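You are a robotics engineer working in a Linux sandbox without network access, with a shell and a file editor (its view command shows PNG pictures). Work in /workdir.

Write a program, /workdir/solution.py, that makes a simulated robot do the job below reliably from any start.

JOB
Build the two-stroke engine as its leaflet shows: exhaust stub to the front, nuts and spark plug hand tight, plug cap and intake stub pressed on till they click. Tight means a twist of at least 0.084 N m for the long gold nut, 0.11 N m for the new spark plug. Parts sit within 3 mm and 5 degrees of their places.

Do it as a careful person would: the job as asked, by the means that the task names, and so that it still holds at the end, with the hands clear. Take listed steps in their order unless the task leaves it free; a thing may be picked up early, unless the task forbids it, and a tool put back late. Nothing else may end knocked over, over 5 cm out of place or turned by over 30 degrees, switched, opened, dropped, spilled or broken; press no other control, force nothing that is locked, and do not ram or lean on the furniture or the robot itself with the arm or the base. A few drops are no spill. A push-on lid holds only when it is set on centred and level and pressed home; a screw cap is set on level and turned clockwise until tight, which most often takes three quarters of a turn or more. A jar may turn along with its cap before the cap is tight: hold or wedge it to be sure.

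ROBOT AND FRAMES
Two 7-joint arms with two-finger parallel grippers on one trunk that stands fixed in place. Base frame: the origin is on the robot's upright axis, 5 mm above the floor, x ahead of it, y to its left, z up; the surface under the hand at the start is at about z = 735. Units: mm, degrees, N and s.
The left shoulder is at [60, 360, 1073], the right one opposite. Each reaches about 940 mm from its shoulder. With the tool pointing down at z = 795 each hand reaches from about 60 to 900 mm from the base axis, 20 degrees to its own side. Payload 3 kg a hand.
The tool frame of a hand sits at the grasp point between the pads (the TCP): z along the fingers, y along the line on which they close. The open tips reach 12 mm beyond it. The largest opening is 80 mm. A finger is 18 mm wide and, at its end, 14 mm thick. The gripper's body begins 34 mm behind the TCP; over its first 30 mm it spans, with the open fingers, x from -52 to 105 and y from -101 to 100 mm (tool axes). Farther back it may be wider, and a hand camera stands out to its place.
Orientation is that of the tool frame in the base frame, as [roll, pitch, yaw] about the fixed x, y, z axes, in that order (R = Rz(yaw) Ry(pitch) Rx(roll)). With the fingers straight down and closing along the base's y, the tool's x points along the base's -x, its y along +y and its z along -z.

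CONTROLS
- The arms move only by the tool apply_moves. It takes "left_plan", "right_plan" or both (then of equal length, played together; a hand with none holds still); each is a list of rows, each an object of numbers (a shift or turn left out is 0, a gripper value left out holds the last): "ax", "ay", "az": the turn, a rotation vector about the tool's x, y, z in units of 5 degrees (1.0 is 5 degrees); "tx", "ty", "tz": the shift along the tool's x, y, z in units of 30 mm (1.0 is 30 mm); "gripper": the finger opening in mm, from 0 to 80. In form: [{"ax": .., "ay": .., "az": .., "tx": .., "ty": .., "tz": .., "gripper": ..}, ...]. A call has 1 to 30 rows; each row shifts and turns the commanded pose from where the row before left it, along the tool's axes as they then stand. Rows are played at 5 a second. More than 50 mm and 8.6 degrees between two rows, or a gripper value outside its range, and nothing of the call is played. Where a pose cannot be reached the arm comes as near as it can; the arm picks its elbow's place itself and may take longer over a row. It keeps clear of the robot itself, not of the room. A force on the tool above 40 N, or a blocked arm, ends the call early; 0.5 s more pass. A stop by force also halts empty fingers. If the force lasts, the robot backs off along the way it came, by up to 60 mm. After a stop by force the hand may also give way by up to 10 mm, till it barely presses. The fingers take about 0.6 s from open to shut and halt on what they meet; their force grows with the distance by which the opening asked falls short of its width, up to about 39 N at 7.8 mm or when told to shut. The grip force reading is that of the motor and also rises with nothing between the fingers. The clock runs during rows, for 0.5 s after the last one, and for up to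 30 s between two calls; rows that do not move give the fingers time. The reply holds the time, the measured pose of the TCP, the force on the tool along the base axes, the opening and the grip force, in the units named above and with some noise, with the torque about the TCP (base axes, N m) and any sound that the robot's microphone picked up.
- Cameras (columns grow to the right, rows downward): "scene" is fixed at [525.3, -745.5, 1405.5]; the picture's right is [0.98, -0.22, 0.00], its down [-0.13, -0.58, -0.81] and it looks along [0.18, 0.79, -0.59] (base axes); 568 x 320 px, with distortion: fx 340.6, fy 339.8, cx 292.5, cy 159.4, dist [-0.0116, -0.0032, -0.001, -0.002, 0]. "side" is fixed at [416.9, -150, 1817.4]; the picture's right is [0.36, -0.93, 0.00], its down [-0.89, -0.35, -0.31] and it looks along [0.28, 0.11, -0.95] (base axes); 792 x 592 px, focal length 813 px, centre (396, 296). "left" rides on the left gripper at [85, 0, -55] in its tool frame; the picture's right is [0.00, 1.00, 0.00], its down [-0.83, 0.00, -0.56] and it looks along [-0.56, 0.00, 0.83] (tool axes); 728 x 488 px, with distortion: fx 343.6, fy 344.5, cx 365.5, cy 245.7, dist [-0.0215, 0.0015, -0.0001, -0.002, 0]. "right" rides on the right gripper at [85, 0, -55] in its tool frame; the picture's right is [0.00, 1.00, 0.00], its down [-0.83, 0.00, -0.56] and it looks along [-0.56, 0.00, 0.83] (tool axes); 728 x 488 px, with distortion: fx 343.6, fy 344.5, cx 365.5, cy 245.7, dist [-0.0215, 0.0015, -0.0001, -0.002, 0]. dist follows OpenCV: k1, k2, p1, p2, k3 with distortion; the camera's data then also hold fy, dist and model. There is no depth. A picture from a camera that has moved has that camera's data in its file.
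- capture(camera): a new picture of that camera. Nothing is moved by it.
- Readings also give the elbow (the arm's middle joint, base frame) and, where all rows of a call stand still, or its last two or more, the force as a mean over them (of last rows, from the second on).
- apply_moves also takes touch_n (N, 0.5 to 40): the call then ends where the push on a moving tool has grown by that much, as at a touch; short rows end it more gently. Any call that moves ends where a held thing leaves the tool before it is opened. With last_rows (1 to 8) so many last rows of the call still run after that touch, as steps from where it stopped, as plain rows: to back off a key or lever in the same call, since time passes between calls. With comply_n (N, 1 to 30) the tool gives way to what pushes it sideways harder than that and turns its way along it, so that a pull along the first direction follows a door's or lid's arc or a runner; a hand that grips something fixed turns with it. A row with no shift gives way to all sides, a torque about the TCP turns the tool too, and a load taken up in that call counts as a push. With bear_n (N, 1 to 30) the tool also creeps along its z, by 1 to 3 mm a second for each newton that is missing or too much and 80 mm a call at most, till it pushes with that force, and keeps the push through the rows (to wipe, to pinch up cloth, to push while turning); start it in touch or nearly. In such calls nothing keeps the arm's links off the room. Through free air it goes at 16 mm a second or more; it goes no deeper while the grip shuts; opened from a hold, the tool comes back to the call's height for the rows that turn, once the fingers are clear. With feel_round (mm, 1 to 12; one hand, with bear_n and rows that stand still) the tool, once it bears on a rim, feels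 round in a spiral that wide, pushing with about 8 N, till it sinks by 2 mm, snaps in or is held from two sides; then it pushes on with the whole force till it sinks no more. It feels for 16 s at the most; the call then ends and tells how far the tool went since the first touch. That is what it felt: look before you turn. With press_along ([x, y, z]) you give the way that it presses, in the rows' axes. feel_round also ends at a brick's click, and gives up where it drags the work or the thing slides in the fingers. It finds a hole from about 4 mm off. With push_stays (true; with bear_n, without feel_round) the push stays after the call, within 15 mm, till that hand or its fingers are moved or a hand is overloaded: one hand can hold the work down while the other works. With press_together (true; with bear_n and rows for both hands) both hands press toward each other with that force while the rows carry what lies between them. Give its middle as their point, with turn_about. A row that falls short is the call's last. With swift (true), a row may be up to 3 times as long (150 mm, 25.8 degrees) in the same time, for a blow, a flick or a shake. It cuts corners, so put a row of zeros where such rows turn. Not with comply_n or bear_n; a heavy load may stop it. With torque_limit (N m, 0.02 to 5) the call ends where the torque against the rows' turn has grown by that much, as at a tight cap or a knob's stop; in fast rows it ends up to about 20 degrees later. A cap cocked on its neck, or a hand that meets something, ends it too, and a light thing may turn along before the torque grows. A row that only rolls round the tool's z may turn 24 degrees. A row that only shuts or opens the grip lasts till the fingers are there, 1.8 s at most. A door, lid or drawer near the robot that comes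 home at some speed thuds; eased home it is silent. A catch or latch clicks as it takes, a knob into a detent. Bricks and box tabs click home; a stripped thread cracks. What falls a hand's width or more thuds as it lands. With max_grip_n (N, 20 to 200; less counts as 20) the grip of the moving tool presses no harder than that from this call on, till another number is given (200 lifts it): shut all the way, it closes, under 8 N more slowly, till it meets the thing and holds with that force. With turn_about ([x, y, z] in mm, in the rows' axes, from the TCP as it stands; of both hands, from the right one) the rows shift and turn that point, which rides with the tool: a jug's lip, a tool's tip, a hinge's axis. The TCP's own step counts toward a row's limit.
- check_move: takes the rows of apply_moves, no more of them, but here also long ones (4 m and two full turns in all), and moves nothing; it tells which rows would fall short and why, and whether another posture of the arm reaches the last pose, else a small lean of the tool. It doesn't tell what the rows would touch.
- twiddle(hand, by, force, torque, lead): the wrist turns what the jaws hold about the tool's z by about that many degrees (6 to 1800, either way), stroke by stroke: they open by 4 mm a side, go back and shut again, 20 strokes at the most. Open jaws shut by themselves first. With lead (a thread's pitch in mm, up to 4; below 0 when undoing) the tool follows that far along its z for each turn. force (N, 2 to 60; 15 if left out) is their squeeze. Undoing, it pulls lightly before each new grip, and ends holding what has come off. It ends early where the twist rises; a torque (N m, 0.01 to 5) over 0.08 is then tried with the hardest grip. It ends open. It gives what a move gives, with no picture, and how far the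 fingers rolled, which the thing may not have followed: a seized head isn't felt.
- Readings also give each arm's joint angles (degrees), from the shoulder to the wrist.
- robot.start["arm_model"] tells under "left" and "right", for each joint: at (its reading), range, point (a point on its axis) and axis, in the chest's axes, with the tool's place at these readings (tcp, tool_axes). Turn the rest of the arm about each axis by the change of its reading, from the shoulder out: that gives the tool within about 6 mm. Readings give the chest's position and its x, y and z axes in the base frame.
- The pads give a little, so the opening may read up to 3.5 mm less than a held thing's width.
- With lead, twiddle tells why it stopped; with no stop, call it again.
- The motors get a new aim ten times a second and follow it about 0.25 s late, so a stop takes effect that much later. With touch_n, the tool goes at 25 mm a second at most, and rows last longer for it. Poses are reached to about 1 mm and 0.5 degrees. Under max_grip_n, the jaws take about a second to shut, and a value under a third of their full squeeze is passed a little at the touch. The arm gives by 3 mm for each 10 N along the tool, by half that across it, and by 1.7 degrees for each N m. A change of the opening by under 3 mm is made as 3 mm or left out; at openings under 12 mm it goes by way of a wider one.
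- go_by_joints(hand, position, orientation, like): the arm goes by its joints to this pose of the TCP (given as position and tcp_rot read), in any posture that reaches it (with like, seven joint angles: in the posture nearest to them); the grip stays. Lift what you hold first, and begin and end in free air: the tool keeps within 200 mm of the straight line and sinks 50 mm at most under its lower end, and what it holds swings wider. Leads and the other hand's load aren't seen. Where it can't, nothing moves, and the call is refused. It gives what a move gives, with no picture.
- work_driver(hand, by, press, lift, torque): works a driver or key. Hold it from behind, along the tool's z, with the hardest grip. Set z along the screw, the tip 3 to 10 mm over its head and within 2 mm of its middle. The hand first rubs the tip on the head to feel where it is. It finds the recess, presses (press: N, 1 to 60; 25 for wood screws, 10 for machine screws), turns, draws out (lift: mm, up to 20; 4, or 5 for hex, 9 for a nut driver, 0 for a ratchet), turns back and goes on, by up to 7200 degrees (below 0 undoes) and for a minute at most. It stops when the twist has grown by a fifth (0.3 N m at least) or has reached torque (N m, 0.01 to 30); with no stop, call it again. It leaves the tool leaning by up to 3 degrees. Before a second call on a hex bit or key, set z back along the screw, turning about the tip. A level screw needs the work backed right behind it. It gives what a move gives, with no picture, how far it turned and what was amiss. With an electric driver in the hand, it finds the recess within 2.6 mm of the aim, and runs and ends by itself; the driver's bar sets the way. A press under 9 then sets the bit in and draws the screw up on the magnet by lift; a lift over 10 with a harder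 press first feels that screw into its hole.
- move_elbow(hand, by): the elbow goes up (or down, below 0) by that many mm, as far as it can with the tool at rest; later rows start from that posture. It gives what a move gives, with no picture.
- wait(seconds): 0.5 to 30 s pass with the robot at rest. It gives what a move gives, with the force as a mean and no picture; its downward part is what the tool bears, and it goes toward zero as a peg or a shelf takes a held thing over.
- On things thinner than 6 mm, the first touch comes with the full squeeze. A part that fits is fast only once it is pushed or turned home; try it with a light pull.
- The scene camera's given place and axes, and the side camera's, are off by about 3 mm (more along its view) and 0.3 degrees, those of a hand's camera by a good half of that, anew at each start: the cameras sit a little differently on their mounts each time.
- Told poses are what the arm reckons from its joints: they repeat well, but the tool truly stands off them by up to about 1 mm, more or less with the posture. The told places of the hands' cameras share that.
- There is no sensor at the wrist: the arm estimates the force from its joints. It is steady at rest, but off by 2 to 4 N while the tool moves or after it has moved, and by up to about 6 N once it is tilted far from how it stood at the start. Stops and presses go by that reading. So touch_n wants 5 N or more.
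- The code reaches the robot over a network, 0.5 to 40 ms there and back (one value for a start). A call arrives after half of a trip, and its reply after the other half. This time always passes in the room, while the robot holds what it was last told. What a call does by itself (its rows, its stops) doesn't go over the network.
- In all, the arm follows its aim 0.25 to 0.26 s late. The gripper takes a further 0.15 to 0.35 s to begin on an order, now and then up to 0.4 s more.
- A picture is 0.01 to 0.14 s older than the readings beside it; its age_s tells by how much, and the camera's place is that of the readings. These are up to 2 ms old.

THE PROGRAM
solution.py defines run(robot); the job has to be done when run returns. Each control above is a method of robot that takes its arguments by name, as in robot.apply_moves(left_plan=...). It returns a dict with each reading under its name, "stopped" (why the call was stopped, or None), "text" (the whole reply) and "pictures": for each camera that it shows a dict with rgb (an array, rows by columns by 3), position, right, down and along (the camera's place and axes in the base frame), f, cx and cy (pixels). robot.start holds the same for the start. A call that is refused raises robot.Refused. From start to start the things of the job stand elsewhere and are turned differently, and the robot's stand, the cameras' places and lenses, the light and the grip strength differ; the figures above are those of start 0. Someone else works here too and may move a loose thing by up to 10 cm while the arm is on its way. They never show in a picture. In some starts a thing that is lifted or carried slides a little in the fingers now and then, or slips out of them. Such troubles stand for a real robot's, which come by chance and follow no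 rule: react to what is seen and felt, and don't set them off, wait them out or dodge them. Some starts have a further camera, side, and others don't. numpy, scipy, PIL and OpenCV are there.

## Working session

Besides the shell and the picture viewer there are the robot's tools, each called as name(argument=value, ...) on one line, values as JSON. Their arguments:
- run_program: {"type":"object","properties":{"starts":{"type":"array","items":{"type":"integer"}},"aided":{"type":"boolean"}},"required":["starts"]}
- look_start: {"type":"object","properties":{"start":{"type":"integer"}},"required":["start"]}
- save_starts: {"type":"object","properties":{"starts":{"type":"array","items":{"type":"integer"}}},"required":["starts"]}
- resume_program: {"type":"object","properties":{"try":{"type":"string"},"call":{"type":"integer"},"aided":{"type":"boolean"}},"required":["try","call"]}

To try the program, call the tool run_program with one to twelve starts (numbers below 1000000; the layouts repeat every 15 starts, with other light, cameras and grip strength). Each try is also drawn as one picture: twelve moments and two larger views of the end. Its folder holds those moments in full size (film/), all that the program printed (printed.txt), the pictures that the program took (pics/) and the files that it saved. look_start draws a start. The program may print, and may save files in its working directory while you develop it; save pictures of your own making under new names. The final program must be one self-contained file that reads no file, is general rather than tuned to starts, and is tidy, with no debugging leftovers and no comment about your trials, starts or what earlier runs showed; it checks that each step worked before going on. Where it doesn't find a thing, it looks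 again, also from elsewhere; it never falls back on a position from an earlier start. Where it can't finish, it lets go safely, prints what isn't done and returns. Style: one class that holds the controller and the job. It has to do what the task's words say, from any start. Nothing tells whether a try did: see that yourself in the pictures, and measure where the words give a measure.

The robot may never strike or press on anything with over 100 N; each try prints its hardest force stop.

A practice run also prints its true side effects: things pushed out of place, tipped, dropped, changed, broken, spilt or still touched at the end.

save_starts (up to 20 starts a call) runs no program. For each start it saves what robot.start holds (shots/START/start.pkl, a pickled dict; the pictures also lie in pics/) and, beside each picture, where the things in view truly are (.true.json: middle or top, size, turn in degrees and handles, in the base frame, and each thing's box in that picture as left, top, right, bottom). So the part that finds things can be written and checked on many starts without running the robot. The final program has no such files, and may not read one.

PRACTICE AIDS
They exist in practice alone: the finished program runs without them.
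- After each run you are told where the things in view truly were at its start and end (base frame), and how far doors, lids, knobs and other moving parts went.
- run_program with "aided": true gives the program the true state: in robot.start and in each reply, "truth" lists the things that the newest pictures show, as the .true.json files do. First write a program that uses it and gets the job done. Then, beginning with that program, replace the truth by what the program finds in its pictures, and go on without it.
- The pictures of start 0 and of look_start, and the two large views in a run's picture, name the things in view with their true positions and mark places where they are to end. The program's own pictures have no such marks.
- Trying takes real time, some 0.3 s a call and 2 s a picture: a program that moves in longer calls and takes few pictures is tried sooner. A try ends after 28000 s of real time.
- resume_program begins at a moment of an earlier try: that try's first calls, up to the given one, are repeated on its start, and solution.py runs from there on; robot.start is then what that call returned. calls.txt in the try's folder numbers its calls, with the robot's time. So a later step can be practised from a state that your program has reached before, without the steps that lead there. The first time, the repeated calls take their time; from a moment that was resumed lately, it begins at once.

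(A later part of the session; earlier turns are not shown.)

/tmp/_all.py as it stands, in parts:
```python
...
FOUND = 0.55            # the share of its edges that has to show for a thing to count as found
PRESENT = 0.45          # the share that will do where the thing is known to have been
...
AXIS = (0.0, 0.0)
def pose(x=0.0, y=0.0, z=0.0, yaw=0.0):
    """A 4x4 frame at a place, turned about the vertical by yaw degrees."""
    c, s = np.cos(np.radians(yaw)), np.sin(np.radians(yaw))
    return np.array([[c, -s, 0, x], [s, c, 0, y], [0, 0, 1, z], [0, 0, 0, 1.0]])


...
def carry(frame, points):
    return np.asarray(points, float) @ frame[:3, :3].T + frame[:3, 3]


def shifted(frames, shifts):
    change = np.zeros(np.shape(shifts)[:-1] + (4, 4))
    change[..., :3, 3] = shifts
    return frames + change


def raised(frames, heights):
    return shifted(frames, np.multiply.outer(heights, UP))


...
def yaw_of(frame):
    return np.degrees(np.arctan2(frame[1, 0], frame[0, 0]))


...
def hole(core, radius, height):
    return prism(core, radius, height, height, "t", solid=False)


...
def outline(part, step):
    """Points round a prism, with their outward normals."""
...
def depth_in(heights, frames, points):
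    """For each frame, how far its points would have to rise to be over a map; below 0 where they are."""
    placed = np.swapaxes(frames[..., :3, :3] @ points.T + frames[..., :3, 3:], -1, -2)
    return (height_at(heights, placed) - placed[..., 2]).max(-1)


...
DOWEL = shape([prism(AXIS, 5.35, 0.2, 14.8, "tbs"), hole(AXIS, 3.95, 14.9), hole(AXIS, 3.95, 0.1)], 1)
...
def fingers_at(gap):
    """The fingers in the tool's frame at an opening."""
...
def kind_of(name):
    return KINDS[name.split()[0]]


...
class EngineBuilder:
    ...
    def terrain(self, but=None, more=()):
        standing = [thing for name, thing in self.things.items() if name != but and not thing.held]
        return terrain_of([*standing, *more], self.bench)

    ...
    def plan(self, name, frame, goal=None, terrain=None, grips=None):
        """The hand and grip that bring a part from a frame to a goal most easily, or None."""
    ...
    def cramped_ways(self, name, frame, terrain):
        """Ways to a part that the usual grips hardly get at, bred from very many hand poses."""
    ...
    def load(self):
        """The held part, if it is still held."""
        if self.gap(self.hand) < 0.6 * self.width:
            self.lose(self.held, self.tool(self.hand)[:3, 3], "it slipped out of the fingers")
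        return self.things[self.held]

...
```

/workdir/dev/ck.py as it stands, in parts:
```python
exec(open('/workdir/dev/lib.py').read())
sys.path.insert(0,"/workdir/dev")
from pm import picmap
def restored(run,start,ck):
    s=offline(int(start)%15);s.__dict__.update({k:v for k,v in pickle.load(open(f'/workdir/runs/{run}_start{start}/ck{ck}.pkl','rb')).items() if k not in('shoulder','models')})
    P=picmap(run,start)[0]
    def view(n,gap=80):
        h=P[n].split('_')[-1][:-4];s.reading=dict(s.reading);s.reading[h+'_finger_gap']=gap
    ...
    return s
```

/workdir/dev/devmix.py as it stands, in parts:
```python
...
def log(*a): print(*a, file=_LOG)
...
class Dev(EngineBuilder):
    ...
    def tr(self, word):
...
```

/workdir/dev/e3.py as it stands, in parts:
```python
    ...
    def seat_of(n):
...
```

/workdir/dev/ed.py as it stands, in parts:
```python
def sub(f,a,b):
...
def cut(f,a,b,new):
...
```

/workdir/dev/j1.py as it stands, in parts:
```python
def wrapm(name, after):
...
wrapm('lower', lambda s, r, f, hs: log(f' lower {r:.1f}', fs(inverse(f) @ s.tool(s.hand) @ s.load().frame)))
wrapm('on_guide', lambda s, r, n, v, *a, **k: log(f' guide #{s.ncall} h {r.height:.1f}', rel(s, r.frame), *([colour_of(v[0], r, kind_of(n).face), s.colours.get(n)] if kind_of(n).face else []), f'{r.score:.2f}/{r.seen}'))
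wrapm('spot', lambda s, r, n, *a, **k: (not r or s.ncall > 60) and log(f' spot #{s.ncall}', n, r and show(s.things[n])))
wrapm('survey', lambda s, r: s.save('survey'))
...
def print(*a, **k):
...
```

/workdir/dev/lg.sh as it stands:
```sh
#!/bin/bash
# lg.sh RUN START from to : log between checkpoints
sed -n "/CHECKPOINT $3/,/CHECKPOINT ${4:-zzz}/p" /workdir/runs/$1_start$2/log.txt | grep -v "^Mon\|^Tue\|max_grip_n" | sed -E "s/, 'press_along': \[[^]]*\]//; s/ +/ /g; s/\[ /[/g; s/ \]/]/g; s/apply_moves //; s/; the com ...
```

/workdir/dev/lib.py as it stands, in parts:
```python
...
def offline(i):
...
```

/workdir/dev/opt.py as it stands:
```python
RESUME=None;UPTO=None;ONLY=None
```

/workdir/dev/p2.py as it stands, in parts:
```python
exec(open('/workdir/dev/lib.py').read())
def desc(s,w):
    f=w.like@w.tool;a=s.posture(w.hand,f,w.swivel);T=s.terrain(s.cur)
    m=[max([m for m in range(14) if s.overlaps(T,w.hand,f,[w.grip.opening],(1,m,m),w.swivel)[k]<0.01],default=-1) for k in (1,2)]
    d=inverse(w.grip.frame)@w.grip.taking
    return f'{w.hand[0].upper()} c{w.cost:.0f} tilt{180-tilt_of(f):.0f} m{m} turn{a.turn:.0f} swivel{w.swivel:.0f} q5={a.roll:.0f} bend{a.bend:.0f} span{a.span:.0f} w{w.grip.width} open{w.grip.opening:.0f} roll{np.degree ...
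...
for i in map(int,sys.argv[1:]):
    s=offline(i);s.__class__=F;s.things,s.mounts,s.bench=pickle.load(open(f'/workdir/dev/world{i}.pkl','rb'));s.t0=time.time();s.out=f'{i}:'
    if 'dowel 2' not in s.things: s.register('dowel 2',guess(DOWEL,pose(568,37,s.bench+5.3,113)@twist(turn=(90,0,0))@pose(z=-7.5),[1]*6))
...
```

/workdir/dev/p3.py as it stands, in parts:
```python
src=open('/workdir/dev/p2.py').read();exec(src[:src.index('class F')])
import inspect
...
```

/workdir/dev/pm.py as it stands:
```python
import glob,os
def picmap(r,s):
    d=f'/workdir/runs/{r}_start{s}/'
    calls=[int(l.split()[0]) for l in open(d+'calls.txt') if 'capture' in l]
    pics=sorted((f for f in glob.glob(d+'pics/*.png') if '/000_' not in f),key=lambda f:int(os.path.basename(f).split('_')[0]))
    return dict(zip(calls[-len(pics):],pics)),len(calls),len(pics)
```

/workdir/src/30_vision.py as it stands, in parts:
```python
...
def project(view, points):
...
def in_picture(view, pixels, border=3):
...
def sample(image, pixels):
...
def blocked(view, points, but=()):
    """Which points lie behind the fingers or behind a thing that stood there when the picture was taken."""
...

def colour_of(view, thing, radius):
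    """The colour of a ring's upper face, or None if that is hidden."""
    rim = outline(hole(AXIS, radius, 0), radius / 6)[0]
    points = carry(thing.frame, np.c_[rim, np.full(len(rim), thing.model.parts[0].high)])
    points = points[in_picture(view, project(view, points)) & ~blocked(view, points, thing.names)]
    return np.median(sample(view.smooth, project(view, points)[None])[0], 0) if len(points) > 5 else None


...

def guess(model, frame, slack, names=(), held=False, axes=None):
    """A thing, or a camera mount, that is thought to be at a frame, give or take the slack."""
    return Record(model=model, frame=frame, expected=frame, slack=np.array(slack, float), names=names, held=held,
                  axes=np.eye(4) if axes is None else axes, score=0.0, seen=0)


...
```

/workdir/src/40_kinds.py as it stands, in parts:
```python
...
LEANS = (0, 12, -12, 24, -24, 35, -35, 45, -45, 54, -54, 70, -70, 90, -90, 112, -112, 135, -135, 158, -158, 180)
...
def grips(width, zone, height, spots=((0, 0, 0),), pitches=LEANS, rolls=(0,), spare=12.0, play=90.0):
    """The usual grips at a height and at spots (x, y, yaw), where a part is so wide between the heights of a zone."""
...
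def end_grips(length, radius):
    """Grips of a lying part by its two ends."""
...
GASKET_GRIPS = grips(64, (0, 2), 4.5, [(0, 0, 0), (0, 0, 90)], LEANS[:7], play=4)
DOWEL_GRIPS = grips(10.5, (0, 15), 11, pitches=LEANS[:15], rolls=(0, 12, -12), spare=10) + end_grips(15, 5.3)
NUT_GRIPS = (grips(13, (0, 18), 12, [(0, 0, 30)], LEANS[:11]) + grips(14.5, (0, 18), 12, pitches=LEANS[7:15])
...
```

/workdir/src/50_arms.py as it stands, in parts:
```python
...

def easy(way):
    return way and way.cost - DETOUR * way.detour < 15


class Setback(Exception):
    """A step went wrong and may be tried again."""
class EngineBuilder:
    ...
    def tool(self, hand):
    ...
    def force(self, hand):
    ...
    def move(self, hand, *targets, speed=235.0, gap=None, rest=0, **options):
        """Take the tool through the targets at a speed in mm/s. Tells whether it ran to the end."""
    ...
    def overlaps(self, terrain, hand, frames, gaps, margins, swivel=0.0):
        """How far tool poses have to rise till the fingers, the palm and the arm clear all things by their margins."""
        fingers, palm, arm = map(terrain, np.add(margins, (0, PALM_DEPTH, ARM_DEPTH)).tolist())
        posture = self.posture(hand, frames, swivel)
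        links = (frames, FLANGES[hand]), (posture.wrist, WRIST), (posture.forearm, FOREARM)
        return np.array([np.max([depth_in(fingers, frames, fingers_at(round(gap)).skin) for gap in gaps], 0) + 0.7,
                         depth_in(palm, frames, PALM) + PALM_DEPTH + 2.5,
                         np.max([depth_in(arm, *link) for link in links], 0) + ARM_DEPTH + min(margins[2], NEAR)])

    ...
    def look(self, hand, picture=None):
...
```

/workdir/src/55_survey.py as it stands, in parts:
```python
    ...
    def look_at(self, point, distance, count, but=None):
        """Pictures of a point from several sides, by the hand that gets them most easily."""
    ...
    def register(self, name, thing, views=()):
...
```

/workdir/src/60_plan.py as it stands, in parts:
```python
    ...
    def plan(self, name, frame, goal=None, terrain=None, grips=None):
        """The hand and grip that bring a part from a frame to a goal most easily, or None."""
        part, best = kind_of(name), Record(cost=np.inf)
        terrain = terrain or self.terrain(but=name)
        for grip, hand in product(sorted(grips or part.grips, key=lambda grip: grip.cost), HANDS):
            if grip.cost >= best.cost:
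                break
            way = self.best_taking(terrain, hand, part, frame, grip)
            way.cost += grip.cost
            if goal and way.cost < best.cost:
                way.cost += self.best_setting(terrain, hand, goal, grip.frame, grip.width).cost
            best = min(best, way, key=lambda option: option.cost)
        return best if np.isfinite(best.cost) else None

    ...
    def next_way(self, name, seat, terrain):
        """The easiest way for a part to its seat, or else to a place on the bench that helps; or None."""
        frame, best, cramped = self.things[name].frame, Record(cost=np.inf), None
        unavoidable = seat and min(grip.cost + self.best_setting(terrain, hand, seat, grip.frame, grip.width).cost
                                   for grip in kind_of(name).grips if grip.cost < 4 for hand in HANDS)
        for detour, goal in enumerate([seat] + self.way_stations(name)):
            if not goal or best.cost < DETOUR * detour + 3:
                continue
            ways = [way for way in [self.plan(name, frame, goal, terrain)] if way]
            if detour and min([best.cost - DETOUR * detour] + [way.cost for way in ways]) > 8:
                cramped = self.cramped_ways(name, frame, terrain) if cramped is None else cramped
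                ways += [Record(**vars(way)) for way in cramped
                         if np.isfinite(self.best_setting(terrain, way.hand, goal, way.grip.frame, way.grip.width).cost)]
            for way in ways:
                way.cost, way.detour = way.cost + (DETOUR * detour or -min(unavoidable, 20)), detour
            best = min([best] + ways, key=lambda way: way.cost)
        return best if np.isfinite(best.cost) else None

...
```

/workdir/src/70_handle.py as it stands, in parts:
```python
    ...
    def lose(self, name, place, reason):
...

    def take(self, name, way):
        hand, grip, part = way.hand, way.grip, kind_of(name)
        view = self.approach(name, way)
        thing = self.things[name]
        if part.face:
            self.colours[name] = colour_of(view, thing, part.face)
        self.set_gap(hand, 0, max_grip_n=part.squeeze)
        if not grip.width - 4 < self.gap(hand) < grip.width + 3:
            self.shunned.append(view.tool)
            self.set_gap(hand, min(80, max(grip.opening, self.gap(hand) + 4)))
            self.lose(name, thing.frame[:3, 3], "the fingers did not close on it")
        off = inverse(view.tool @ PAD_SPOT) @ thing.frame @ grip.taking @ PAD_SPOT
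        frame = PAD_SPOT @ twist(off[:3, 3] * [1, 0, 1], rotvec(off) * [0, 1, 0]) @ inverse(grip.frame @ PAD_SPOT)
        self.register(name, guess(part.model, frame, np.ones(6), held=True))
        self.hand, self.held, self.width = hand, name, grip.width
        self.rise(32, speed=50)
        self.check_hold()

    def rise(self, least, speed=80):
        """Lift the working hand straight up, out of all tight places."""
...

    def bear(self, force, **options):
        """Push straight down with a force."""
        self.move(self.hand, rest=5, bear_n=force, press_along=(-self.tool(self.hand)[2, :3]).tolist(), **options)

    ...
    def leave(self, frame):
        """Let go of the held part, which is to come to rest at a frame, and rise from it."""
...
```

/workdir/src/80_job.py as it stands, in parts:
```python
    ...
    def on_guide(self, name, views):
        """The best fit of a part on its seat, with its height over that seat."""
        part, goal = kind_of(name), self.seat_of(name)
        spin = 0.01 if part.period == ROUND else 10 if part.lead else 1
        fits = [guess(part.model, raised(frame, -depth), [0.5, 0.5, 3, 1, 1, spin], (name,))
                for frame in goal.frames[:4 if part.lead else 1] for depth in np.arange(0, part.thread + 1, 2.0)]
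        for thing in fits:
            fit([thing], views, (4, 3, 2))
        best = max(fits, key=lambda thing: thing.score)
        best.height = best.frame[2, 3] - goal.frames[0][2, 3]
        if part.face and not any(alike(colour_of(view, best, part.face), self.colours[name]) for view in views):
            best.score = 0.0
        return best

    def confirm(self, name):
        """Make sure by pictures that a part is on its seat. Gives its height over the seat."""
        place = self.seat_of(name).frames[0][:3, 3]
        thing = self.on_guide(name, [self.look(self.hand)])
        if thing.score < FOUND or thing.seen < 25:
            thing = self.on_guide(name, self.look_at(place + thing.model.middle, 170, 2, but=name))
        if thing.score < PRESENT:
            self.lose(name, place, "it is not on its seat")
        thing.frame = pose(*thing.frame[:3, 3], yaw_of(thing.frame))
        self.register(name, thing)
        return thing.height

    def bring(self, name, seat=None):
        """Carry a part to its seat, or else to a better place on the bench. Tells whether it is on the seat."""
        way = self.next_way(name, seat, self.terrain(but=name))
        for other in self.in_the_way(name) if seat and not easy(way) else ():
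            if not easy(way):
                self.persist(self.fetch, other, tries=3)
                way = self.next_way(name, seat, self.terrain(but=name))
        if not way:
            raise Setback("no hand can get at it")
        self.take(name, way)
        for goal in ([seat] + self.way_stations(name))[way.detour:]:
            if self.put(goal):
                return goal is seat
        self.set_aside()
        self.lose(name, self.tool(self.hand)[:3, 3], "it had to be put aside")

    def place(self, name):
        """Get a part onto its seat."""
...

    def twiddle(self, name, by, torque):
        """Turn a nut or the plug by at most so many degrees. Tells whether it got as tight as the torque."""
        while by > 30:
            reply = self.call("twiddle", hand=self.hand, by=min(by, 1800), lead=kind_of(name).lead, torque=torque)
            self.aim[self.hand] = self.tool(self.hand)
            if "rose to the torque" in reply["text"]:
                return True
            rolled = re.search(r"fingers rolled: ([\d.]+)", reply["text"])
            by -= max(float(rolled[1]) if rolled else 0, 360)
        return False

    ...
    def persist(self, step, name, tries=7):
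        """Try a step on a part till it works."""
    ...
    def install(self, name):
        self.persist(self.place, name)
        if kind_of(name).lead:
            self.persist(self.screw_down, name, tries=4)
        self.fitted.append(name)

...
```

View /workdir/runs/023_start5/film.png

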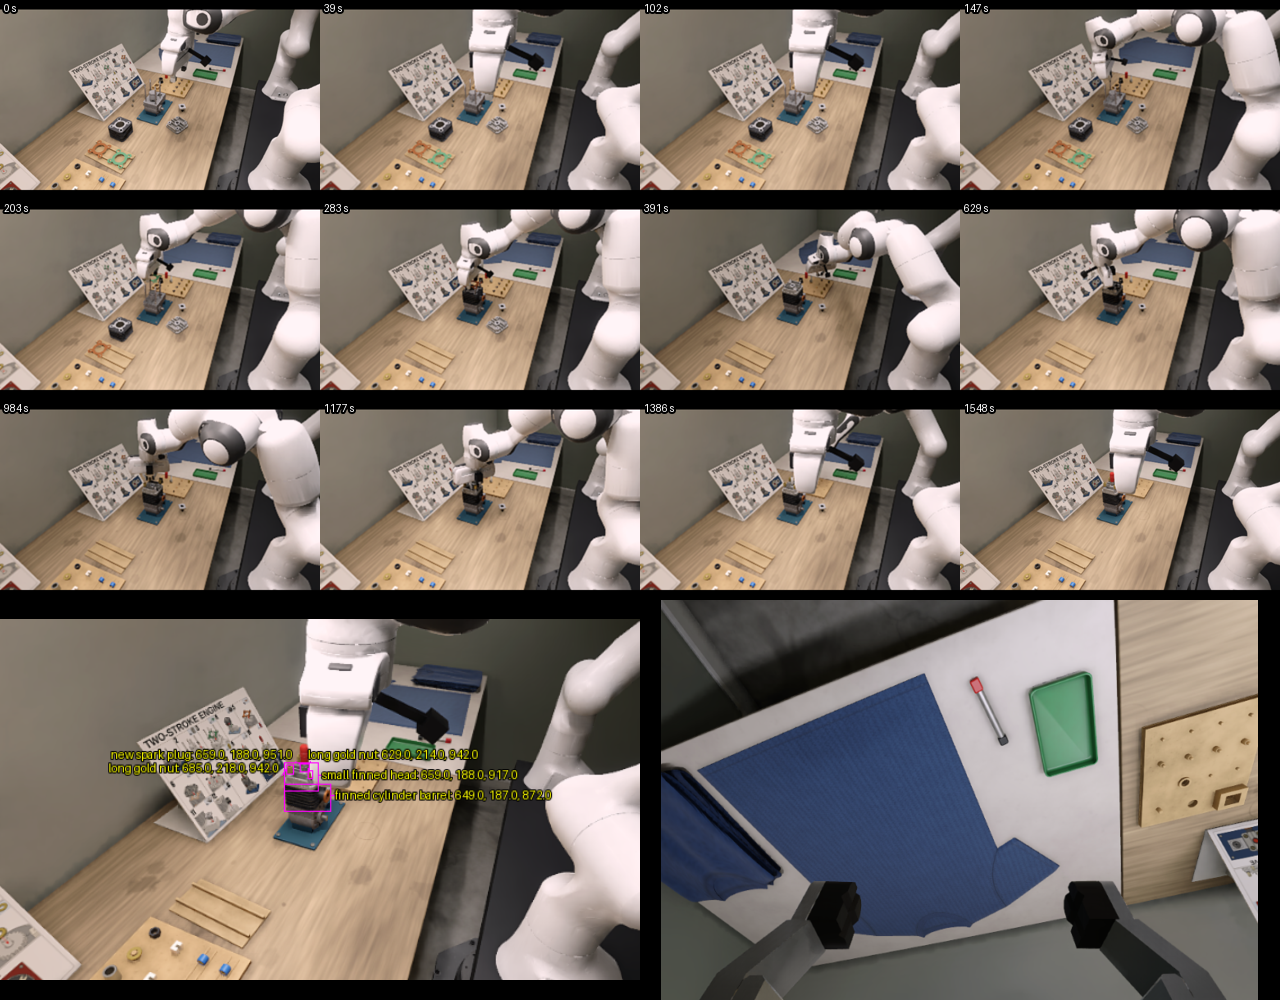

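```bash
cd /workdir/dev && cat > /tmp/t.py <<'EOF'
exec(open('/workdir/dev/lib.py').read())
for d in sorted(glob.glob('/workdir/runs/0*_start*')):
    out=[]
    for f in sorted(glob.glob(d+'/ck*.pkl'),key=lambda f:int(f.split('ck')[-1][:-4])):
        try: c=pickle.load(open(f,'rb'))
        except Exception as e: continue
        r=[(round(t['centre'][2]-c['bench']-7.5,1),t['tilt']) for t in c.get('truth',[]) if 'dowel' in t['name'] and t['centre'][2]>c['bench']+60]
        r=[(float(a),b) for a,b in r]
        if r and (not out or out[-1][1]!=r): out.append((len(c.get('fitted',[])),r))
    if out: print(d[-12:],out)
print([t for t in c['truth']][:2] if 'truth' in c else '')
EOF
python3 /tmp/t.py; python3 crop.py a "(300,200,430,330)" 2.2 4 023:8:81,109 023:5:90,120 023:4:87,128,91,95
```

```text
s/006_start0 [(0, [(87.5, 0)]), (0, [(87.5, 1)])]
s/008_start0 [(0, [(88.5, 3)])]
/016_start13 [(1, [(87.0, 0)]), (2, [(87.0, 0), (87.0, 1)]), (3, [(87.0, 1), (87.0, 1)]), (4, [(87.0, 2), (87.0, 1)])]
s/016_start4 [(1, [(86.7, 3)]), (2, [(86.7, 3), (86.7, 1)]), (3, [(86.7, 3), (86.7, 0)]), (4, [(86.7, 1), (86.7, 1)])]
s/016_start6 [(1, [(88.1, 3)]), (2, [(87.1, 0), (88.1, 3)]), (4, [(87.1, 1), (88.1, 2)])]
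s/016_start8 [(1, [(88.0, 2)])]
s/016_start9 [(1, [(86.7, 1)]), (2, [(88.7, 3), (86.7, 1)]), (4, [(87.7, 4), (86.7, 2)])]
s/021_start2 [(1, [(89.2, 1)]), (2, [(89.2, 0), (89.2, 1)])]
s/021_start5 [(1, [(87.4, 3)]), (2, [(87.4, 3), (88.4, 1)])]
s/023_start4 [(1, [(89.0, 0)]), (2, [(89.0, 0), (87.0, 1)])]
s/023_start5 [(1, [(87.4, 0)]), (2, [(87.4, 0), (90.4, 3)]), (4, [(87.4, 2), (88.4, 4)])]
s/023_start8 [(1, [(89.1, 2)]), (2, [(89.1, 1), (89.1, 2)])]
s/024_start4 [(3, [(89.0, 0), (87.0, 1)])]
[{'name': 'green base gasket', 'centre': [666.0, 53.0, 842.0], 'size': [78.0, 78.0, 2.0], 'yaw': -102.0, 'tilt': 11, 'foot_top_z': [832.0, 853.0]}, {'name': 'copper head gasket', 'centre': [847.0, 357.0, 751.0], 'size': [78.0, 78.0, 2.0], 'yaw': -92.0, 'tilt': 0, 'foot_top_z': [751.0, 752.0]}]
```

```bash
cd /workdir && cat > /tmp/e.py <<'EOF'
import sys; sys.path.insert(0,'/workdir/dev')
from ed import *
cut('src/30_vision.py','def colour_of(','def guess(','''def colour_of(view, frame, radius, name):
    """The logarithms of the colour on a circle, a flat ring's thickness over a frame; NaN if that is hidden."""
    rim = outline(hole(AXIS, radius, 0), radius / 6)[0]
    points = carry(frame, np.c_[rim, np.full(len(rim), 2.2)])
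    points = points[in_picture(view, project(view, points)) & ~blocked(view, points, [name])]
    if len(points) < 6:
        return np.full(3, np.nan)
    return np.log(np.median(sample(view.smooth, project(view, points)[None])[0], 0) + 8)


''')
sub('src/50_arms.py','np.max([depth_in(fingers, frames, fingers_at(round(gap)).skin) for gap in gaps], 0) + 0.7,','depth_in(fingers, frames, jaws) + 0.7,')
sub('src/50_arms.py','''        links = (frames,''','''        jaws = np.vstack([fingers_at(max(round(gap), 14)).skin for gap in gaps])
        links = (frames,''')
sub('src/70_handle.py','''    def take(self, name, way):
        hand, grip''','''    def grasp(self, name, way):
        """Close the fingers on a part, and note how it lies between them."""
        hand, grip''')
sub('src/70_handle.py','colour_of(view, thing, part.face)','colour_of(view, thing.frame, part.face, name)')
sub('src/70_handle.py','''        self.rise(32, speed=50)
''','''
    def take(self, name, way):
        self.grasp(name, way)
        self.rise(32, speed=50)
''')
cut('src/80_job.py','        if part.face and not any(alike','    def bring(','''        return best

    def ring_shows(self, name, view):
        """Whether a gasket or washer shows on its studs: by its hue, and on the head by being darker than that."""
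        part, seat, brightest = kind_of(name), self.seat_of(name).frames[0], np.inf
        if "head" in self.fitted:
            brightest = colour_of(view, raised(self.things["head"].frame, 23.7), 10.5, name).mean() - 0.4
        colours = [colour_of(view, raised(seat, height), part.face, name) for height in range(0, part.drop // 2, 8)]
        return any(np.ptp(colour - self.colours[name]) < 0.35 and colour.mean() < brightest for colour in colours)

    def confirm(self, name):
        """Make sure by pictures that a part is on its seat. Gives its height over the seat."""
        part, seat = kind_of(name), self.seat_of(name).frames[0]
        for least in (FOUND, PRESENT):
            views = ([self.look(self.hand)] if least == FOUND
                     else self.look_at(carry(seat, part.model.middle), 170, 2, but=name))
            if not part.face and (thing := self.on_guide(name, views)).score > least and thing.seen > 24:
                thing.frame = pose(*thing.frame[:3, 3], yaw_of(thing.frame))
                self.register(name, thing)
                return thing.height
            if part.face and any(self.ring_shows(name, view) for view in views):
                self.register(name, guess(part.model, seat, np.ones(6)))
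                return 0.0
        return self.lose(name, seat[:3, 3], "it is not on its seat")

''')
sub('src/80_job.py','    def twiddle(','''    def work_in(self, name):
        """Take a dowel that has slid down its stud, and work it to the bottom of its hole."""
        if name in self.missing:
            self.place(name)
        if not (way := self.plan(name, self.things[name].frame)):
            raise Setback("no hand can push it in")
        self.grasp(name, way)
        start = self.aim[way.hand] = self.tool(way.hand)
        self.bear(12, *(shifted(start, carry(pose(yaw=45 * i), (1.3 * np.sin(i * np.pi / 24), 0, 0))) for i in range(25)))
        self.move(way.hand, rest=2)
        self.leave(self.seat_of(name).frames[0])

    def twiddle(''')
sub('src/80_job.py','''        if kind_of(name).lead:
            self.persist''','''        if kind_of(name).model is DOWEL:
            self.persist(self.work_in, name, tries=4)
        if kind_of(name).lead:
            self.persist''')
sub('src/70_handle.py','''    def bear(self, force, **options):
        """Push straight down with a force."""
        self.move(self.hand, rest=5, bear_n=force, press_along=(-self.tool(self.hand)[2, :3]).tolist(), **options)''','''    def bear(self, force, *targets, **options):
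        """Push straight down with a force, while the tool goes through the targets."""
        down = -self.tool(self.hand)[2, :3]
        self.move(self.hand, *targets, rest=5, bear_n=force, press_along=down.tolist(), **options)''')
sub('dev/j1.py',"*([colour_of(v[0], r, kind_of(n).face), s.colours.get(n)] if kind_of(n).face else []), ","")
sub('dev/j1.py',"wrapm('spot'","""wrapm('ring_shows', lambda s, r, n, v: log(f' ring #{s.ncall}', r, colour_of(v, s.seat_of(n).frames[0], kind_of(n).face, n), s.colours[n], colour_of(v, raised(s.things['head'].frame, 23.7), 10.5, n) if 'head' in s.fitted else ''))
wrapm('work_in', lambda s, r, n: (log(' before', s.tr('dowel')), s.look(s.hand), log(' worked', s.tr('dowel'))))
wrapm('spot'""")
EOF
python3 /tmp/e.py; cd dev; cat > /tmp/t.py <<'EOF'
exec(open('/workdir/dev/ck.py').read())
P=picmap('023',5)[0]
for ck,n,end in((227,'washer 1',253),(253,'washer 2',279),(279,'washer 3',310),(310,'washer 4',338)):
    s=restored('023',5,end);v=s.view(end,24)
    m=colour_of(v, raised(s.things['head'].frame, 23.7), 10.5, n)
    print(n,[round(float((colour_of(v,s.seat_of(f'washer {i}').frames[0],6.4,f'washer {i}')-m).mean()),2) for i in (1,2,3,4)])
for st,ck,ns,ref in((4,168,(128,154,158,161,162),[12.5,30,14.7]),(8,155,(109,139,148,149),[11,30,14])):
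    s=restored('023',st,ck);s.colours['green']=np.log(np.array(ref)+8);print([s.ring_shows('green',s.view(k)) for k in ns])
src=open('/workdir/dev/p2.py').read();exec(src[src.index('def desc'):src.index('class F')])
for i in range(15):
    s=offline(i);s.things,s.mounts,s.bench=pickle.load(open(f'/workdir/dev/world{i}.pkl','rb'))
    for n in('dowel 1','dowel 2'):
        s.cur=n;s.register(n,guess(DOWEL,s.seat_of(n).frames[0],[1]*6));w=s.plan(n,s.things[n].frame);print(i,n,w and desc(s,w))
EOF
export OMP_NUM_THREADS=1; python3 /tmp/t.py
```

```text
washer 1 [-0.8, 0.23, -0.09, 0.39]
washer 2 [-1.05, -1.03, nan, 0.21]
washer 3 [-0.76, -0.95, -1.42, 0.13]
washer 4 [-0.92, -0.82, -0.57, -1.24]
[False, True, True, True, True]
[False, True, True, True]
0 dowel 1 R c15 tilt54 m[3, 13] turn78 swivel0 q5=58 bend73 span675 w10.5 open20 roll0 bite0.7
0 dowel 2 L c14 tilt54 m[4, 13] turn-96 swivel0 q5=108 bend36 span517 w10.5 open20 roll-0 bite0.7
1 dowel 1 R c15 tilt54 m[4, 13] turn81 swivel0 q5=55 bend76 span672 w10.5 open20 roll0 bite0.7
1 dowel 2 L c14 tilt54 m[3, 13] turn-95 swivel0 q5=112 bend32 span537 w10.5 open20 roll-0 bite0.7
2 dowel 1 R c16 tilt54 m[4, 13] turn73 swivel0 q5=55 bend79 span703 w10.5 open20 roll0 bite0.7
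2 dowel 2 L c14 tilt54 m[4, 13] turn-97 swivel0 q5=110 bend35 span503 w10.5 open20 roll-0 bite0.7
3 dowel 1 R c14 tilt54 m[4, 13] turn84 swivel0 q5=69 bend59 span600 w10.5 open20 roll0 bite0.7
3 dowel 2 L c14 tilt54 m[3, 13] turn-91 swivel0 q5=107 bend33 span539 w10.5 open20 roll-0 bite0.7
4 dowel 1 R c14 tilt54 m[4, 13] turn80 swivel0 q5=74 bend53 span616 w10.5 open20 roll0 bite0.7
4 dowel 2 L c14 tilt54 m[3, 13] turn-94 swivel0 q5=100 bend40 span517 w10.5 open20 roll-0 bite0.7
5 dowel 1 R c16 tilt54 m[3, 13] turn66 swivel0 q5=62 bend64 span698 w10.5 open20 roll0 bite0.7
5 dowel 2 L c14 tilt54 m[4, 13] turn-100 swivel0 q5=107 bend39 span462 w10.5 open20 roll-0 bite0.7
6 dowel 1 R c15 tilt54 m[4, 13] turn74 swivel0 q5=61 bend67 span675 w10.5 open20 roll0 bite0.7
6 dowel 2 L c14 tilt54 m[3, 13] turn-101 swivel0 q5=104 bend42 span449 w10.5 open20 roll-0 bite0.7
7 dowel 1 R c16 tilt54 m[3, 13] turn67 swivel0 q5=59 bend70 span705 w10.5 open20 roll0 bite0.7
7 dowel 2 L c15 tilt54 m[4, 13] turn-105 swivel0 q5=103 bend44 span432 w10.5 open20 roll-0 bite0.7
8 dowel 1 None
8 dowel 2 L c14 tilt54 m[2, 13] turn-104 swivel0 q5=113 bend39 span431 w10.5 open20 roll-0 bite0.7
9 dowel 1 R c14 tilt54 m[4, 13] turn81 swivel0 q5=61 bend68 span638 w10.5 open20 roll-0 bite0.7
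9 dowel 2 L c14 tilt54 m[4, 13] turn-90 swivel0 q5=99 bend38 span533 w10.5 open20 roll0 bite0.7
10 dowel 1 R c17 tilt54 m[4, 13] turn72 swivel0 q5=53 bend82 span709 w10.5 open20 roll0 bite0.7
10 dowel 2 L c14 tilt54 m[2, 13] turn-91 swivel0 q5=107 bend33 span541 w10.5 open20 roll-0 bite0.7
11 dowel 1 R c15 tilt54 m[4, 13] turn90 swivel0 q5=54 bend76 span620 w10.5 open20 roll0 bite0.7
11 dowel 2 L c13 tilt54 m[4, 13] turn-75 swivel0 q5=96 bend28 span623 w10.5 open20 roll-0 bite0.7
12 dowel 1 R c14 tilt54 m[4, 13] turn81 swivel0 q5=72 bend56 span611 w10.5 open20 roll0 bite0.7
12 dowel 2 L c15 tilt54 m[4, 13] turn-100 swivel0 q5=95 bend46 span451 w10.5 open20 roll-0 bite0.7
13 dowel 1 R c14 tilt54 m[5, 13] turn81 swivel0 q5=73 bend55 span604 w10.5 open20 roll0 bite0.7
13 dowel 2 L c14 tilt54 m[3, 13] turn-92 swivel0 q5=101 bend38 span518 w10.5 open20 roll-0 bite0.7
14 dowel 1 R c15 tilt54 m[4, 13] turn73 swivel0 q5=61 bend67 span679 w10.5 open20 roll0 bite0.7
14 dowel 2 L c14 tilt54 m[4, 13] turn-103 swivel0 q5=104 bend43 span434 w10.5 open20 roll-0 bite0.7
```

```bash
cd /workdir/dev && cat > /tmp/t.py <<'EOF'
src=open('/workdir/dev/p2.py').read();exec(src[:src.index('class F')])
for i in (8,10,4):
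    s=offline(i);s.things,s.mounts,s.bench=pickle.load(open(f'/workdir/dev/world{i}.pkl','rb'))
    for n in('dowel 1','dowel 2')[:1+(i==8)]:
        s.cur=n;s.register(n,guess(DOWEL,s.seat_of(n).frames[0],[1]*6));t=time.time()
        for w in s.cramped_ways(n,s.things[n].frame,s.terrain(n)): print(i,n,desc(s,w),(w.like@w.tool)[:3,2],round(time.time()-t))
EOF
export OMP_NUM_THREADS=1; python3 /tmp/t.py
```

```text
8 dowel 1 L c7 tilt68 m[13, 13] turn7 swivel-4 q5=48 bend112 span694 w10.5 open22 roll-0 bite0.8 [-0.31  0.87 -0.37] 7
8 dowel 1 L c23 tilt48 m[10, 13] turn-142 swivel-7 q5=16 bend116 span711 w10.5 open80 roll-3 bite0.7 [-0.65  0.37 -0.67] 7
8 dowel 1 R c18 tilt70 m[13, 13] turn-108 swivel-16 q5=95 bend72 span707 w10.5 open73 roll0 bite0.7 [-0.29  0.89 -0.35] 7
8 dowel 1 R c28 tilt58 m[2, 13] turn58 swivel20 q5=45 bend60 span712 w10.5 open74 roll1 bite0.7 [-0.32  0.79 -0.53] 7
8 dowel 2 L c8 tilt64 m[13, 13] turn-107 swivel-12 q5=88 bend49 span451 w10.5 open22 roll-0 bite0.8 [ 0.38 -0.81 -0.44] 7
8 dowel 2 L c7 tilt70 m[13, 13] turn62 swivel-13 q5=106 bend49 span433 w10.5 open23 roll-0 bite0.8 [ 0.57 -0.75 -0.34] 8
8 dowel 2 R c8 tilt61 m[13, 13] turn-154 swivel-14 q5=61 bend50 span698 w10.5 open23 roll0 bite0.8 [ 0.87 -0.12 -0.48] 8
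8 dowel 2 R c8 tilt70 m[13, 13] turn9 swivel-24 q5=79 bend33 span676 w10.5 open22 roll-0 bite0.7 [ 0.93  0.13 -0.34] 8
10 dowel 1 R c12 tilt64 m[7, 13] turn-108 swivel18 q5=48 bend74 span698 w10.5 open21 roll-1 bite0.7 [-0.32  0.84 -0.43] 6
10 dowel 1 R c10 tilt58 m[9, 13] turn73 swivel-5 q5=62 bend85 span710 w10.5 open24 roll0 bite0.7 [-0.37  0.76 -0.54] 6
4 dowel 1 L c21 tilt48 m[3, 13] turn-18 swivel47 q5=6 bend93 span713 w10.5 open24 roll-0 bite0.5 [ 0.06  0.74 -0.67] 6
4 dowel 1 R c8 tilt70 m[13, 13] turn-99 swivel7 q5=59 bend88 span696 w10.5 open21 roll0 bite0.7 [-0.48  0.8  -0.35] 6
4 dowel 1 R c7 tilt63 m[13, 13] turn80 swivel20 q5=56 bend56 span635 w10.5 open21 roll1 bite0.8 [-0.2   0.87 -0.45] 6
```

```bash
cd /workdir && cat > /tmp/e.py <<'EOF'
import sys; sys.path.insert(0,'/workdir/dev')
from ed import *
sub('src/80_job.py','name).mean() - 0.4','name).mean() - 0.3')
sub('src/40_kinds.py','DOWEL_GRIPS = grips(10.5, (0, 15), 11, pitches=LEANS[:15], rolls=(0, 12, -12), spare=10) + end_grips(15, 5.3)','''DOWEL_GRIPS = (grips(10.5, (0, 15), 11, pitches=(*LEANS[:15], 62, -62), rolls=(0, 12, -12), spare=10)
               + end_grips(15, 5.3))''')
cut('src/80_job.py','''        if not (way := self.plan(name, self.things[name].frame)):
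            raise Setback("no hand can push''','    def twiddle(','''        frame, terrain = self.things[name].frame, self.terrain(but=name)
        way = self.plan(name, frame) or min(self.cramped_ways(name, frame, terrain), key=cost_of, default=None)
        if way:
            self.grasp(name, way)
            start = self.aim[way.hand] = self.tool(way.hand)
            spiral = [carry(pose(yaw=45 * i), (1.3 * np.sin(i * np.pi / 24), 0, 0)) for i in range(25)]
            self.bear(12, *shifted(start, spiral))
            self.leave(self.seat_of(name).frames[0])

''')
sub('src/50_arms.py','def easy(way):','''def cost_of(way):
    return way.cost


def easy(way):''')
s=open('/workdir/src/60_plan.py').read()
for a in('lambda grip: grip.cost','lambda option: option.cost','lambda way: way.cost'): s=s.replace(a,'cost_of')
open('/workdir/src/60_plan.py','w').write(s)
EOF
python3 /tmp/e.py; echo 'RESUME=None;UPTO=4;ONLY=None' > dev/opt.py; dev/mk.sh dev/devmix.py dev/opt.py dev/j1.py; W=170 dev/lg.sh 023 5 "nut 4" | grep -v " hold\|joints"
```

```text
1774 solution.py
CHECKPOINT nut 4 call 453 clock 1021.0
PLAN nut 4 left c0 det0 tilt 12 grip 12 w13 yaw 122 turn 29 span 646 open 25 0s
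 at [593.44 -189.03 760.97] yaw -86.67 tilt 0.00 score 0.94 n 448 
 line_up ([-28.01 -28.28 192.3] r[0. 0. 30.04], drop 0.0)
 #473 left {touch_n: 6} p[627.1, 214.4, 956.3] F[0.8, -2.7, 2.0] gap 12.6/40.3 row 6: TOUCH
 lower -0.2 [0.38 -0.16 -0.22] r[0.02 -0.06 -0.19]
 guide #477 h -0.1 [-28.15 -28.47 192.21] r[-0.1 0.28 29.77] 0.89/152
 guide #480 h -0.2 [-28.12 -28.65 192.09] r[-0.07 0.32 30.49] 0.91/150
 #482 twiddle left {by: 1800, lead: 1.0, torque: 0.14} p[628.4, 213.8, 953.2] F[1.6, -2.2, -1.3] gap 21.6/0.0 fingers rolled: 1110.0 | strokes: 7
 #483 twiddle left {by: 1800, lead: 1.0, torque: 0.14} p[628.4, 213.9, 951.4] F[1.8, -1.6, 1.0] gap 21.6/0.0 fingers rolled: 880.0 | strokes: 6
 #484 twiddle left {by: 1247.037836200258, lead: 1.0, torque: 0.14} p[628.3, 213.8, 951.2] F[2.1, -0.9, -0.6] gap 21.6/0.1 fingers rolled: 135.0 | strokes: 3 | stopped: t
 #485 twiddle left {by: 90, lead: 1.0, torque: 0.2} p[628.5, 214.1, 951.3] F[1.9, -0.8, -1.1] gap 21.6/0.0 fingers rolled: 2.0 | strokes: 2 | stopped: the twist at the wr
 guide #487 h -6.5 [-28.29 -28.03 185.81] r[-0.08 0.16 -22.65] 0.93/150
CHECKPOINT plug call 487 clock 1213.9
PLAN plug left c2 det0 tilt 12 grip 12 w11.2 yaw 154 turn 59 span 686 open 27 0s
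 at [702.56 -133. 753.53] yaw -26.50 tilt 0.02 score 0.89 n 680 
 line_up ([0.35 0.98 175.23] r[0. -0. 59.96], drop 0.0)
 #510 left {touch_n: 6} p[658.2, 188.1, 969.5] F[2.8, -1.0, 0.1] gap 11.2/40.1 row 6: TOUCH
 lower 0.4 [0.21 -0.3 0.36] r[-0.06 0.14 0.45]
 guide #514 h -0.1 [0.22 0.84 175.28] r[-0.59 0.5 2.09] 0.72/226
 guide #518 h 0.5 [0.13 -0.59 175.93] r[-2.48 1.27 1.81] 0.82/226
 #520 twiddle left {by: 1800, lead: 1.25, torque: 0.14} p[659.8, 187.2, 966.6] F[1.2, -1.2, 1.0] gap 19.1/0.1 fingers rolled: 1090.0 | strokes: 7
 #521 twiddle left {by: 1388.2138640629537, lead: 1.25, torque: 0.14} p[658.8, 187.3, 965.3] F[1.5, 0.0, 1.3] gap 19.1/0.1 fingers rolled: 332.0 | strokes: 4 | stopped: t
 #522 twiddle left {by: 90, lead: 1.25, torque: 0.2} p[657.6, 188.5, 965.7] F[1.9, -1.8, -0.8] gap 19.1/0.1 fingers rolled: 90.0 | strokes: 3
 guide #524 h -5.4 [0.29 1.18 169.99] r[0.86 -0.72 7.92] 0.81/185
CHECKPOINT cap call 524 clock 1370.9
PLAN cap right c2 det0 tilt 12 grip 12 w20.6 yaw -162 turn -40 span 601 open 33 0s
 at [760.71 -176.03 761.57] yaw 18.26 tilt 0.01 score 0.86 n 345 
 line_up ([-0.71 2.1 206.84] r[0. -0. 127.93], drop 0.0)
 #556 right {touch_n: 6} p[658.5, 187.1, 989.4] F[2.4, -1.9, 2.1] gap 20.9/39.8 row 7: TOUCH
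 lower 0.3 [0.08 0.09 0.31] r[0.04 -0.07 -0.11]
 #557 right {bear_n: 30} p[658.3, 187.2, 988.2] F[-1.5, -6.4, 27.7] gap 20.9/40.6 heard: snap
 guide #561 h -0.9 [-0.38 1.62 206.05] r[0.01 -0.07 7.92] 0.88/116
CHECKPOINT reed call 561 clock 1418.7
PLAN reed right c8 det1 tilt 0 grip 0 w42 yaw -143 turn -52 span 571 open 54 1s
 at [526.05 97.16 746.89] yaw -52.67 tilt 0.02 score 0.93 n 516 
 line_up ([-0. -160. 0.] r[0. -0. 56.31], drop 0.0)
 #586 right {touch_n: 6} p[499.3, 178.1, 782.8] F[-0.5, -0.4, 3.0] gap 41.0/39.4 row 4: TOUCH
 lower -0.0 [0.31 0.6 -0.01] r[-0.22 0.11 0.25]
PLAN reed right c6 det0 tilt 45 grip 45 w36 yaw -30 turn 6 span 625 open 48 0s
 at [498.07 177.1 746.35] yaw 150.25 tilt 0.01 score 0.84 n 468 
 line_up ([81.58 0.23 46.6] r[-0. -0. -0.03], drop 6.3)
 lower 6.1 [-0.11 0.49 6.09] r[0.31 0.22 -0.07]
 guide #623 h -2.1 [82.2 0.28 43.16] r[-0.58 -0.26 -0.1] 0.75/138
CHECKPOINT stub call 623 clock 1490.1
PLAN stub right c0 det0 tilt 24 grip 24 w26.2 yaw -132 turn 13 span 613 open 38 0s
 at [765.49 -104.33 756.45] yaw 48.26 tilt 0.03 score 0.70 n 634 
 line_up ([84.06 0.25 71.91] r[-0. -0. 179.83], drop 0.0)
 #643 right {touch_n: 6} p[664.0, 103.2, 854.0] F[0.4, 0.3, 3.6] gap 26.3/40.1 row 6: TOUCH
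 #644 right {bear_n: 9, feel_round: 3} p[663.4, 106.0, 854.0] F[0.4, -1.6, 5.2] gap 26.3/39.7 the right tool went since the first touch: [-0.6, 2.6, 0.1] | row 5: it sank
 lower 3.6 [2.99 0.26 3.58] r[0.07 0.41 -0.07]
 #645 right {bear_n: 30} p[664.1, 105.1, 852.8] F[-8.2, -7.9, 28.2] gap 26.3/39.7 heard: snap
 guide #649 h 0.7 [82.07 0.38 70.88] r[-0.79 1.7 -0.1] 0.36/220
 guide #656 h 0.9 [80.56 0.73 71.05] r[0.01 1.56 -0.1] 0.62/435
PRINT fitted 18
```

run_program(starts=[8,2], aided=true)

```text
start 8: the program ran to its end; ended at 164 s after 110 calls; force stops 0; side effects: none; picture: runs/026_start8/film.png
truly, at the start (base frame, mm): green base gasket middle [520.0, 569.0, 764.0], turned -69.0 degrees; copper head gasket middle [623.0, 609.0, 764.0], turned -69.0 degrees; finned cylinder barrel middle [482.0, 413.0, 779.0], turned -5.0 degrees; small finned head middle [635.0, 455.0, 761.0], turned -86.0 degrees; hollow dowel middle [829.0, 212.0, 755.0], turned -89.0 degrees; hollow dowel middle [504.0, 241.0, 755.0], turned 112.0 degrees; thick black washer middle [680.0, 78.0, 772.0], turned -73.0 degrees; thick black washer middle [694.0, 30.0, 772.0], turned -73.0 degrees; thick black washer middle [709.0, -18.0, 772.0], turned -73.0 degrees; thick black washer middle [724.0, -65.0, 772.0], turned -73.0 degrees; reed valve middle [538.0, -4.0, 764.0], turned -79.0 degrees; long gold nut middle [630.0, 63.0, 771.0], turned -73.0 degrees; long gold nut middle [645.0, 15.0, 771.0], turned -73.0 degrees; long gold nut middle [659.0, -33.0, 771.0], turned -73.0 degrees; long gold nut middle [674.0, -81.0, 771.0], turned -73.0 degrees; new spark plug middle [766.0, 0.0, 787.0], turned -73.0 degrees
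truly, at the end (base frame, mm): green base gasket middle [520.0, 569.0, 764.0], turned -69.0 degrees; copper head gasket middle [623.0, 609.0, 764.0], turned -69.0 degrees; finned cylinder barrel middle [482.0, 413.0, 779.0], turned -5.0 degrees; small finned head middle [635.0, 455.0, 761.0], turned -86.0 degrees; hollow dowel middle [829.0, 212.0, 755.0], turned -89.0 degrees; hollow dowel middle [676.0, 247.0, 845.0], turned 99.0 degrees; thick black washer middle [680.0, 78.0, 772.0], turned -73.0 degrees; thick black washer middle [694.0, 30.0, 772.0], turned -73.0 degrees; thick black washer middle [709.0, -18.0, 772.0], turned -73.0 degrees; thick black washer middle [724.0, -65.0, 772.0], turned -73.0 degrees; reed valve middle [538.0, -4.0, 764.0], turned -79.0 degrees; long gold nut middle [630.0, 63.0, 771.0], turned -73.0 degrees; long gold nut middle [645.0, 15.0, 771.0], turned -73.0 degrees; long gold nut middle [659.0, -33.0, 771.0], turned -73.0 degrees; long gold nut middle [674.0, -81.0, 771.0], turned -73.0 degrees; new spark plug middle [766.0, 0.0, 787.0], turned -73.0 degrees
The dowel: it was no longer at its place.
The dowel: it was no longer at its place.
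The dowel: it was no longer at its place.
The dowel: it was no longer at its place.
FAILED Setback('it was no longer at its place')
fitted 0

start 2: the program ran to its end; ended at 252 s after 142 calls; force stops 0; side effects: none; picture: runs/026_start2/film.png
truly, at the start (base frame, mm): green base gasket middle [550.0, 398.0, 758.0], turned -78.0 degrees; copper head gasket middle [658.0, 421.0, 758.0], turned -78.0 degrees; finned cylinder barrel middle [543.0, 139.0, 773.0], turned 119.0 degrees; small finned head middle [680.0, 280.0, 755.0], turned -52.0 degrees; hollow dowel middle [752.0, -340.0, 749.0], turned -17.0 degrees; hollow dowel middle [776.0, 82.0, 749.0], turned -141.0 degrees; thick black washer middle [708.0, -104.0, 766.0], turned -74.0 degrees; thick black washer middle [722.0, -152.0, 766.0], turned -74.0 degrees; thick black washer middle [736.0, -200.0, 766.0], turned -74.0 degrees; thick black washer middle [749.0, -248.0, 766.0], turned -74.0 degrees; reed valve middle [509.0, -18.0, 758.0], turned -26.0 degrees; long gold nut middle [658.0, -118.0, 765.0], turned -74.0 degrees; long gold nut middle [672.0, -166.0, 765.0], turned -74.0 degrees; long gold nut middle [686.0, -214.0, 765.0], turned -74.0 degrees; long gold nut middle [699.0, -262.0, 765.0], turned -74.0 degrees; new spark plug middle [793.0, -183.0, 781.0], turned -74.0 degrees
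truly, at the end (base frame, mm): green base gasket middle [550.0, 398.0, 758.0], turned -78.0 degrees; copper head gasket middle [658.0, 421.0, 758.0], turned -78.0 degrees; finned cylinder barrel middle [543.0, 139.0, 773.0], turned 119.0 degrees; small finned head middle [680.0, 280.0, 755.0], turned -52.0 degrees; hollow dowel middle [752.0, -340.0, 749.0], turned -17.0 degrees; hollow dowel middle [710.0, 63.0, 841.0], turned -7.0 degrees; thick black washer middle [708.0, -104.0, 766.0], turned -74.0 degrees; thick black washer middle [722.0, -152.0, 766.0], turned -74.0 degrees; thick black washer middle [736.0, -200.0, 766.0], turned -74.0 degrees; thick black washer middle [749.0, -248.0, 766.0], turned -74.0 degrees; reed valve middle [509.0, -18.0, 758.0], turned -26.0 degrees; long gold nut middle [658.0, -118.0, 765.0], turned -74.0 degrees; long gold nut middle [672.0, -166.0, 765.0], turned -74.0 degrees; long gold nut middle [686.0, -214.0, 765.0], turned -74.0 degrees; long gold nut middle [699.0, -262.0, 765.0], turned -74.0 degrees; new spark plug middle [793.0, -183.0, 781.0], turned -74.0 degrees
The dowel: it was no longer at its place.
FAILED AttributeError("'types.SimpleNamespace' object has no attribute 'detour'")
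fitted 0
```

```bash
cd /workdir && for s in 8 2; do W=170 dev/lg.sh 026 $s "dowel 1" | grep -v " hold" | sed -n 5,13p; done; grep capture runs/026_start8/calls.txt | tail -12 | cut -d' ' -f1 | tr '\n' ' '; echo;  grep capture runs/026_start2/calls.txt | tail -8 | cut -d' ' -f1| tr '\n' ' '
```

```text
 line_up ([28.3 28.32 87.28] r[0.01 -0. 59.96], drop 61.1)
 lower 61.1 [0.96 -0.23 61.14] r[0.29 -0.21 -0.17]
 guide #88 h 3.1 [28.17 27.81 90.63] r[-0.85 -0.76 -0.] 0.80/76
 LOSE #92 dowel 1 [676.06 246.33 838.14] [([829.0, 212.0, 755.0], -89.0, 0), ([676.0, 247.0, 845.0], 99.0, 1)]
PRINT The dowel: it was no longer at its place.
 guide #93 h 1.2 [28.32 27.9 88.67] r[0.07 0.29 0.] 0.96/44
 LOSE #97 dowel 1 [676.18 246.21 836.18] [([829.0, 212.0, 755.0], -89.0, 0), ([676.0, 247.0, 845.0], 99.0, 1)]
PRINT The dowel: it was no longer at its place.
 guide #98 h -0.1 [27.92 28.03 87.44] r[-0.06 -0.06 0.] 0.92/43
 #74 left {touch_n: 7} p[776.0, 86.9, 759.0] F[-1.6, -0.2, 1.0] gap 25.1/0.1 row 2: TOUCH
 at [776.62 82.38 739.99] yaw 51.81 tilt 0.01 score 0.91 n 372 turn err 0.4
 line_up ([160. -185. 0.] r[0. 0. -103.44], drop 0.0)
 lower -2.3 [0.27 0.13 -2.3] r[0.33 -0.28 0.26]
PLAN dowel 1 left c0 det0 tilt 0 grip 0 w10.5 yaw 120 turn 30 span 592 open 20 0s
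 at [534.36 -116.06 740.86] yaw -60.00 tilt 0.00 score 0.83 n 322 
 #108 joints left [45. 39. 0. 98. 0. 43. -15.] [-1. -0. 1. 0. -1. -0. 0.]
 line_up ([28.29 28.48 87.31] r[0. -0. 45.1], drop 60.9)
 lower 60.7 [0.55 -0.09 60.72] r[0.11 -0.38 0.14]
68 72 78 82 88 92 93 97 98 102 103 107 
111 114 120 127 128 132 135 139 
```

```bash
cd /workdir/dev; python3 crop.py a "(164,88,564,400)" 1 3 026:8:92,93 026:2:139; W=170 ./lg.sh 026 2 "dowel 1" | grep -v " hold" | sed -n 14,20p
```

```text
 guide #120 h 4.0 [28.15 28.26 91.5] r[-1.19 -0.78 0.] 0.66/72
 #122 joints left [-25. -33. 0. 134. 0. 79. -10.] [1. -0. -1. 0. -0. -0. 0.]
 #125 joints right [23. 54. -1. 57. 46. 79. 71.] [0. 0. -0. -0. 0. 0. -0.]
 LOSE #127 dowel 1 [709.54 62.96 833.17] [([752.0, -340.0, 749.0], -17.0, 0), ([710.0, 63.0, 841.0], -7.0, 4)]
PRINT The dowel: it was no longer at its place.
 guide #128 h 0.0 [28. 28. 87.5] r[0. 0. 0.] 0.00/0
 guide #135 h 1.8 [27.43 27.73 89.3] r[-1.75 -0.26 0.] 0.52/143
```

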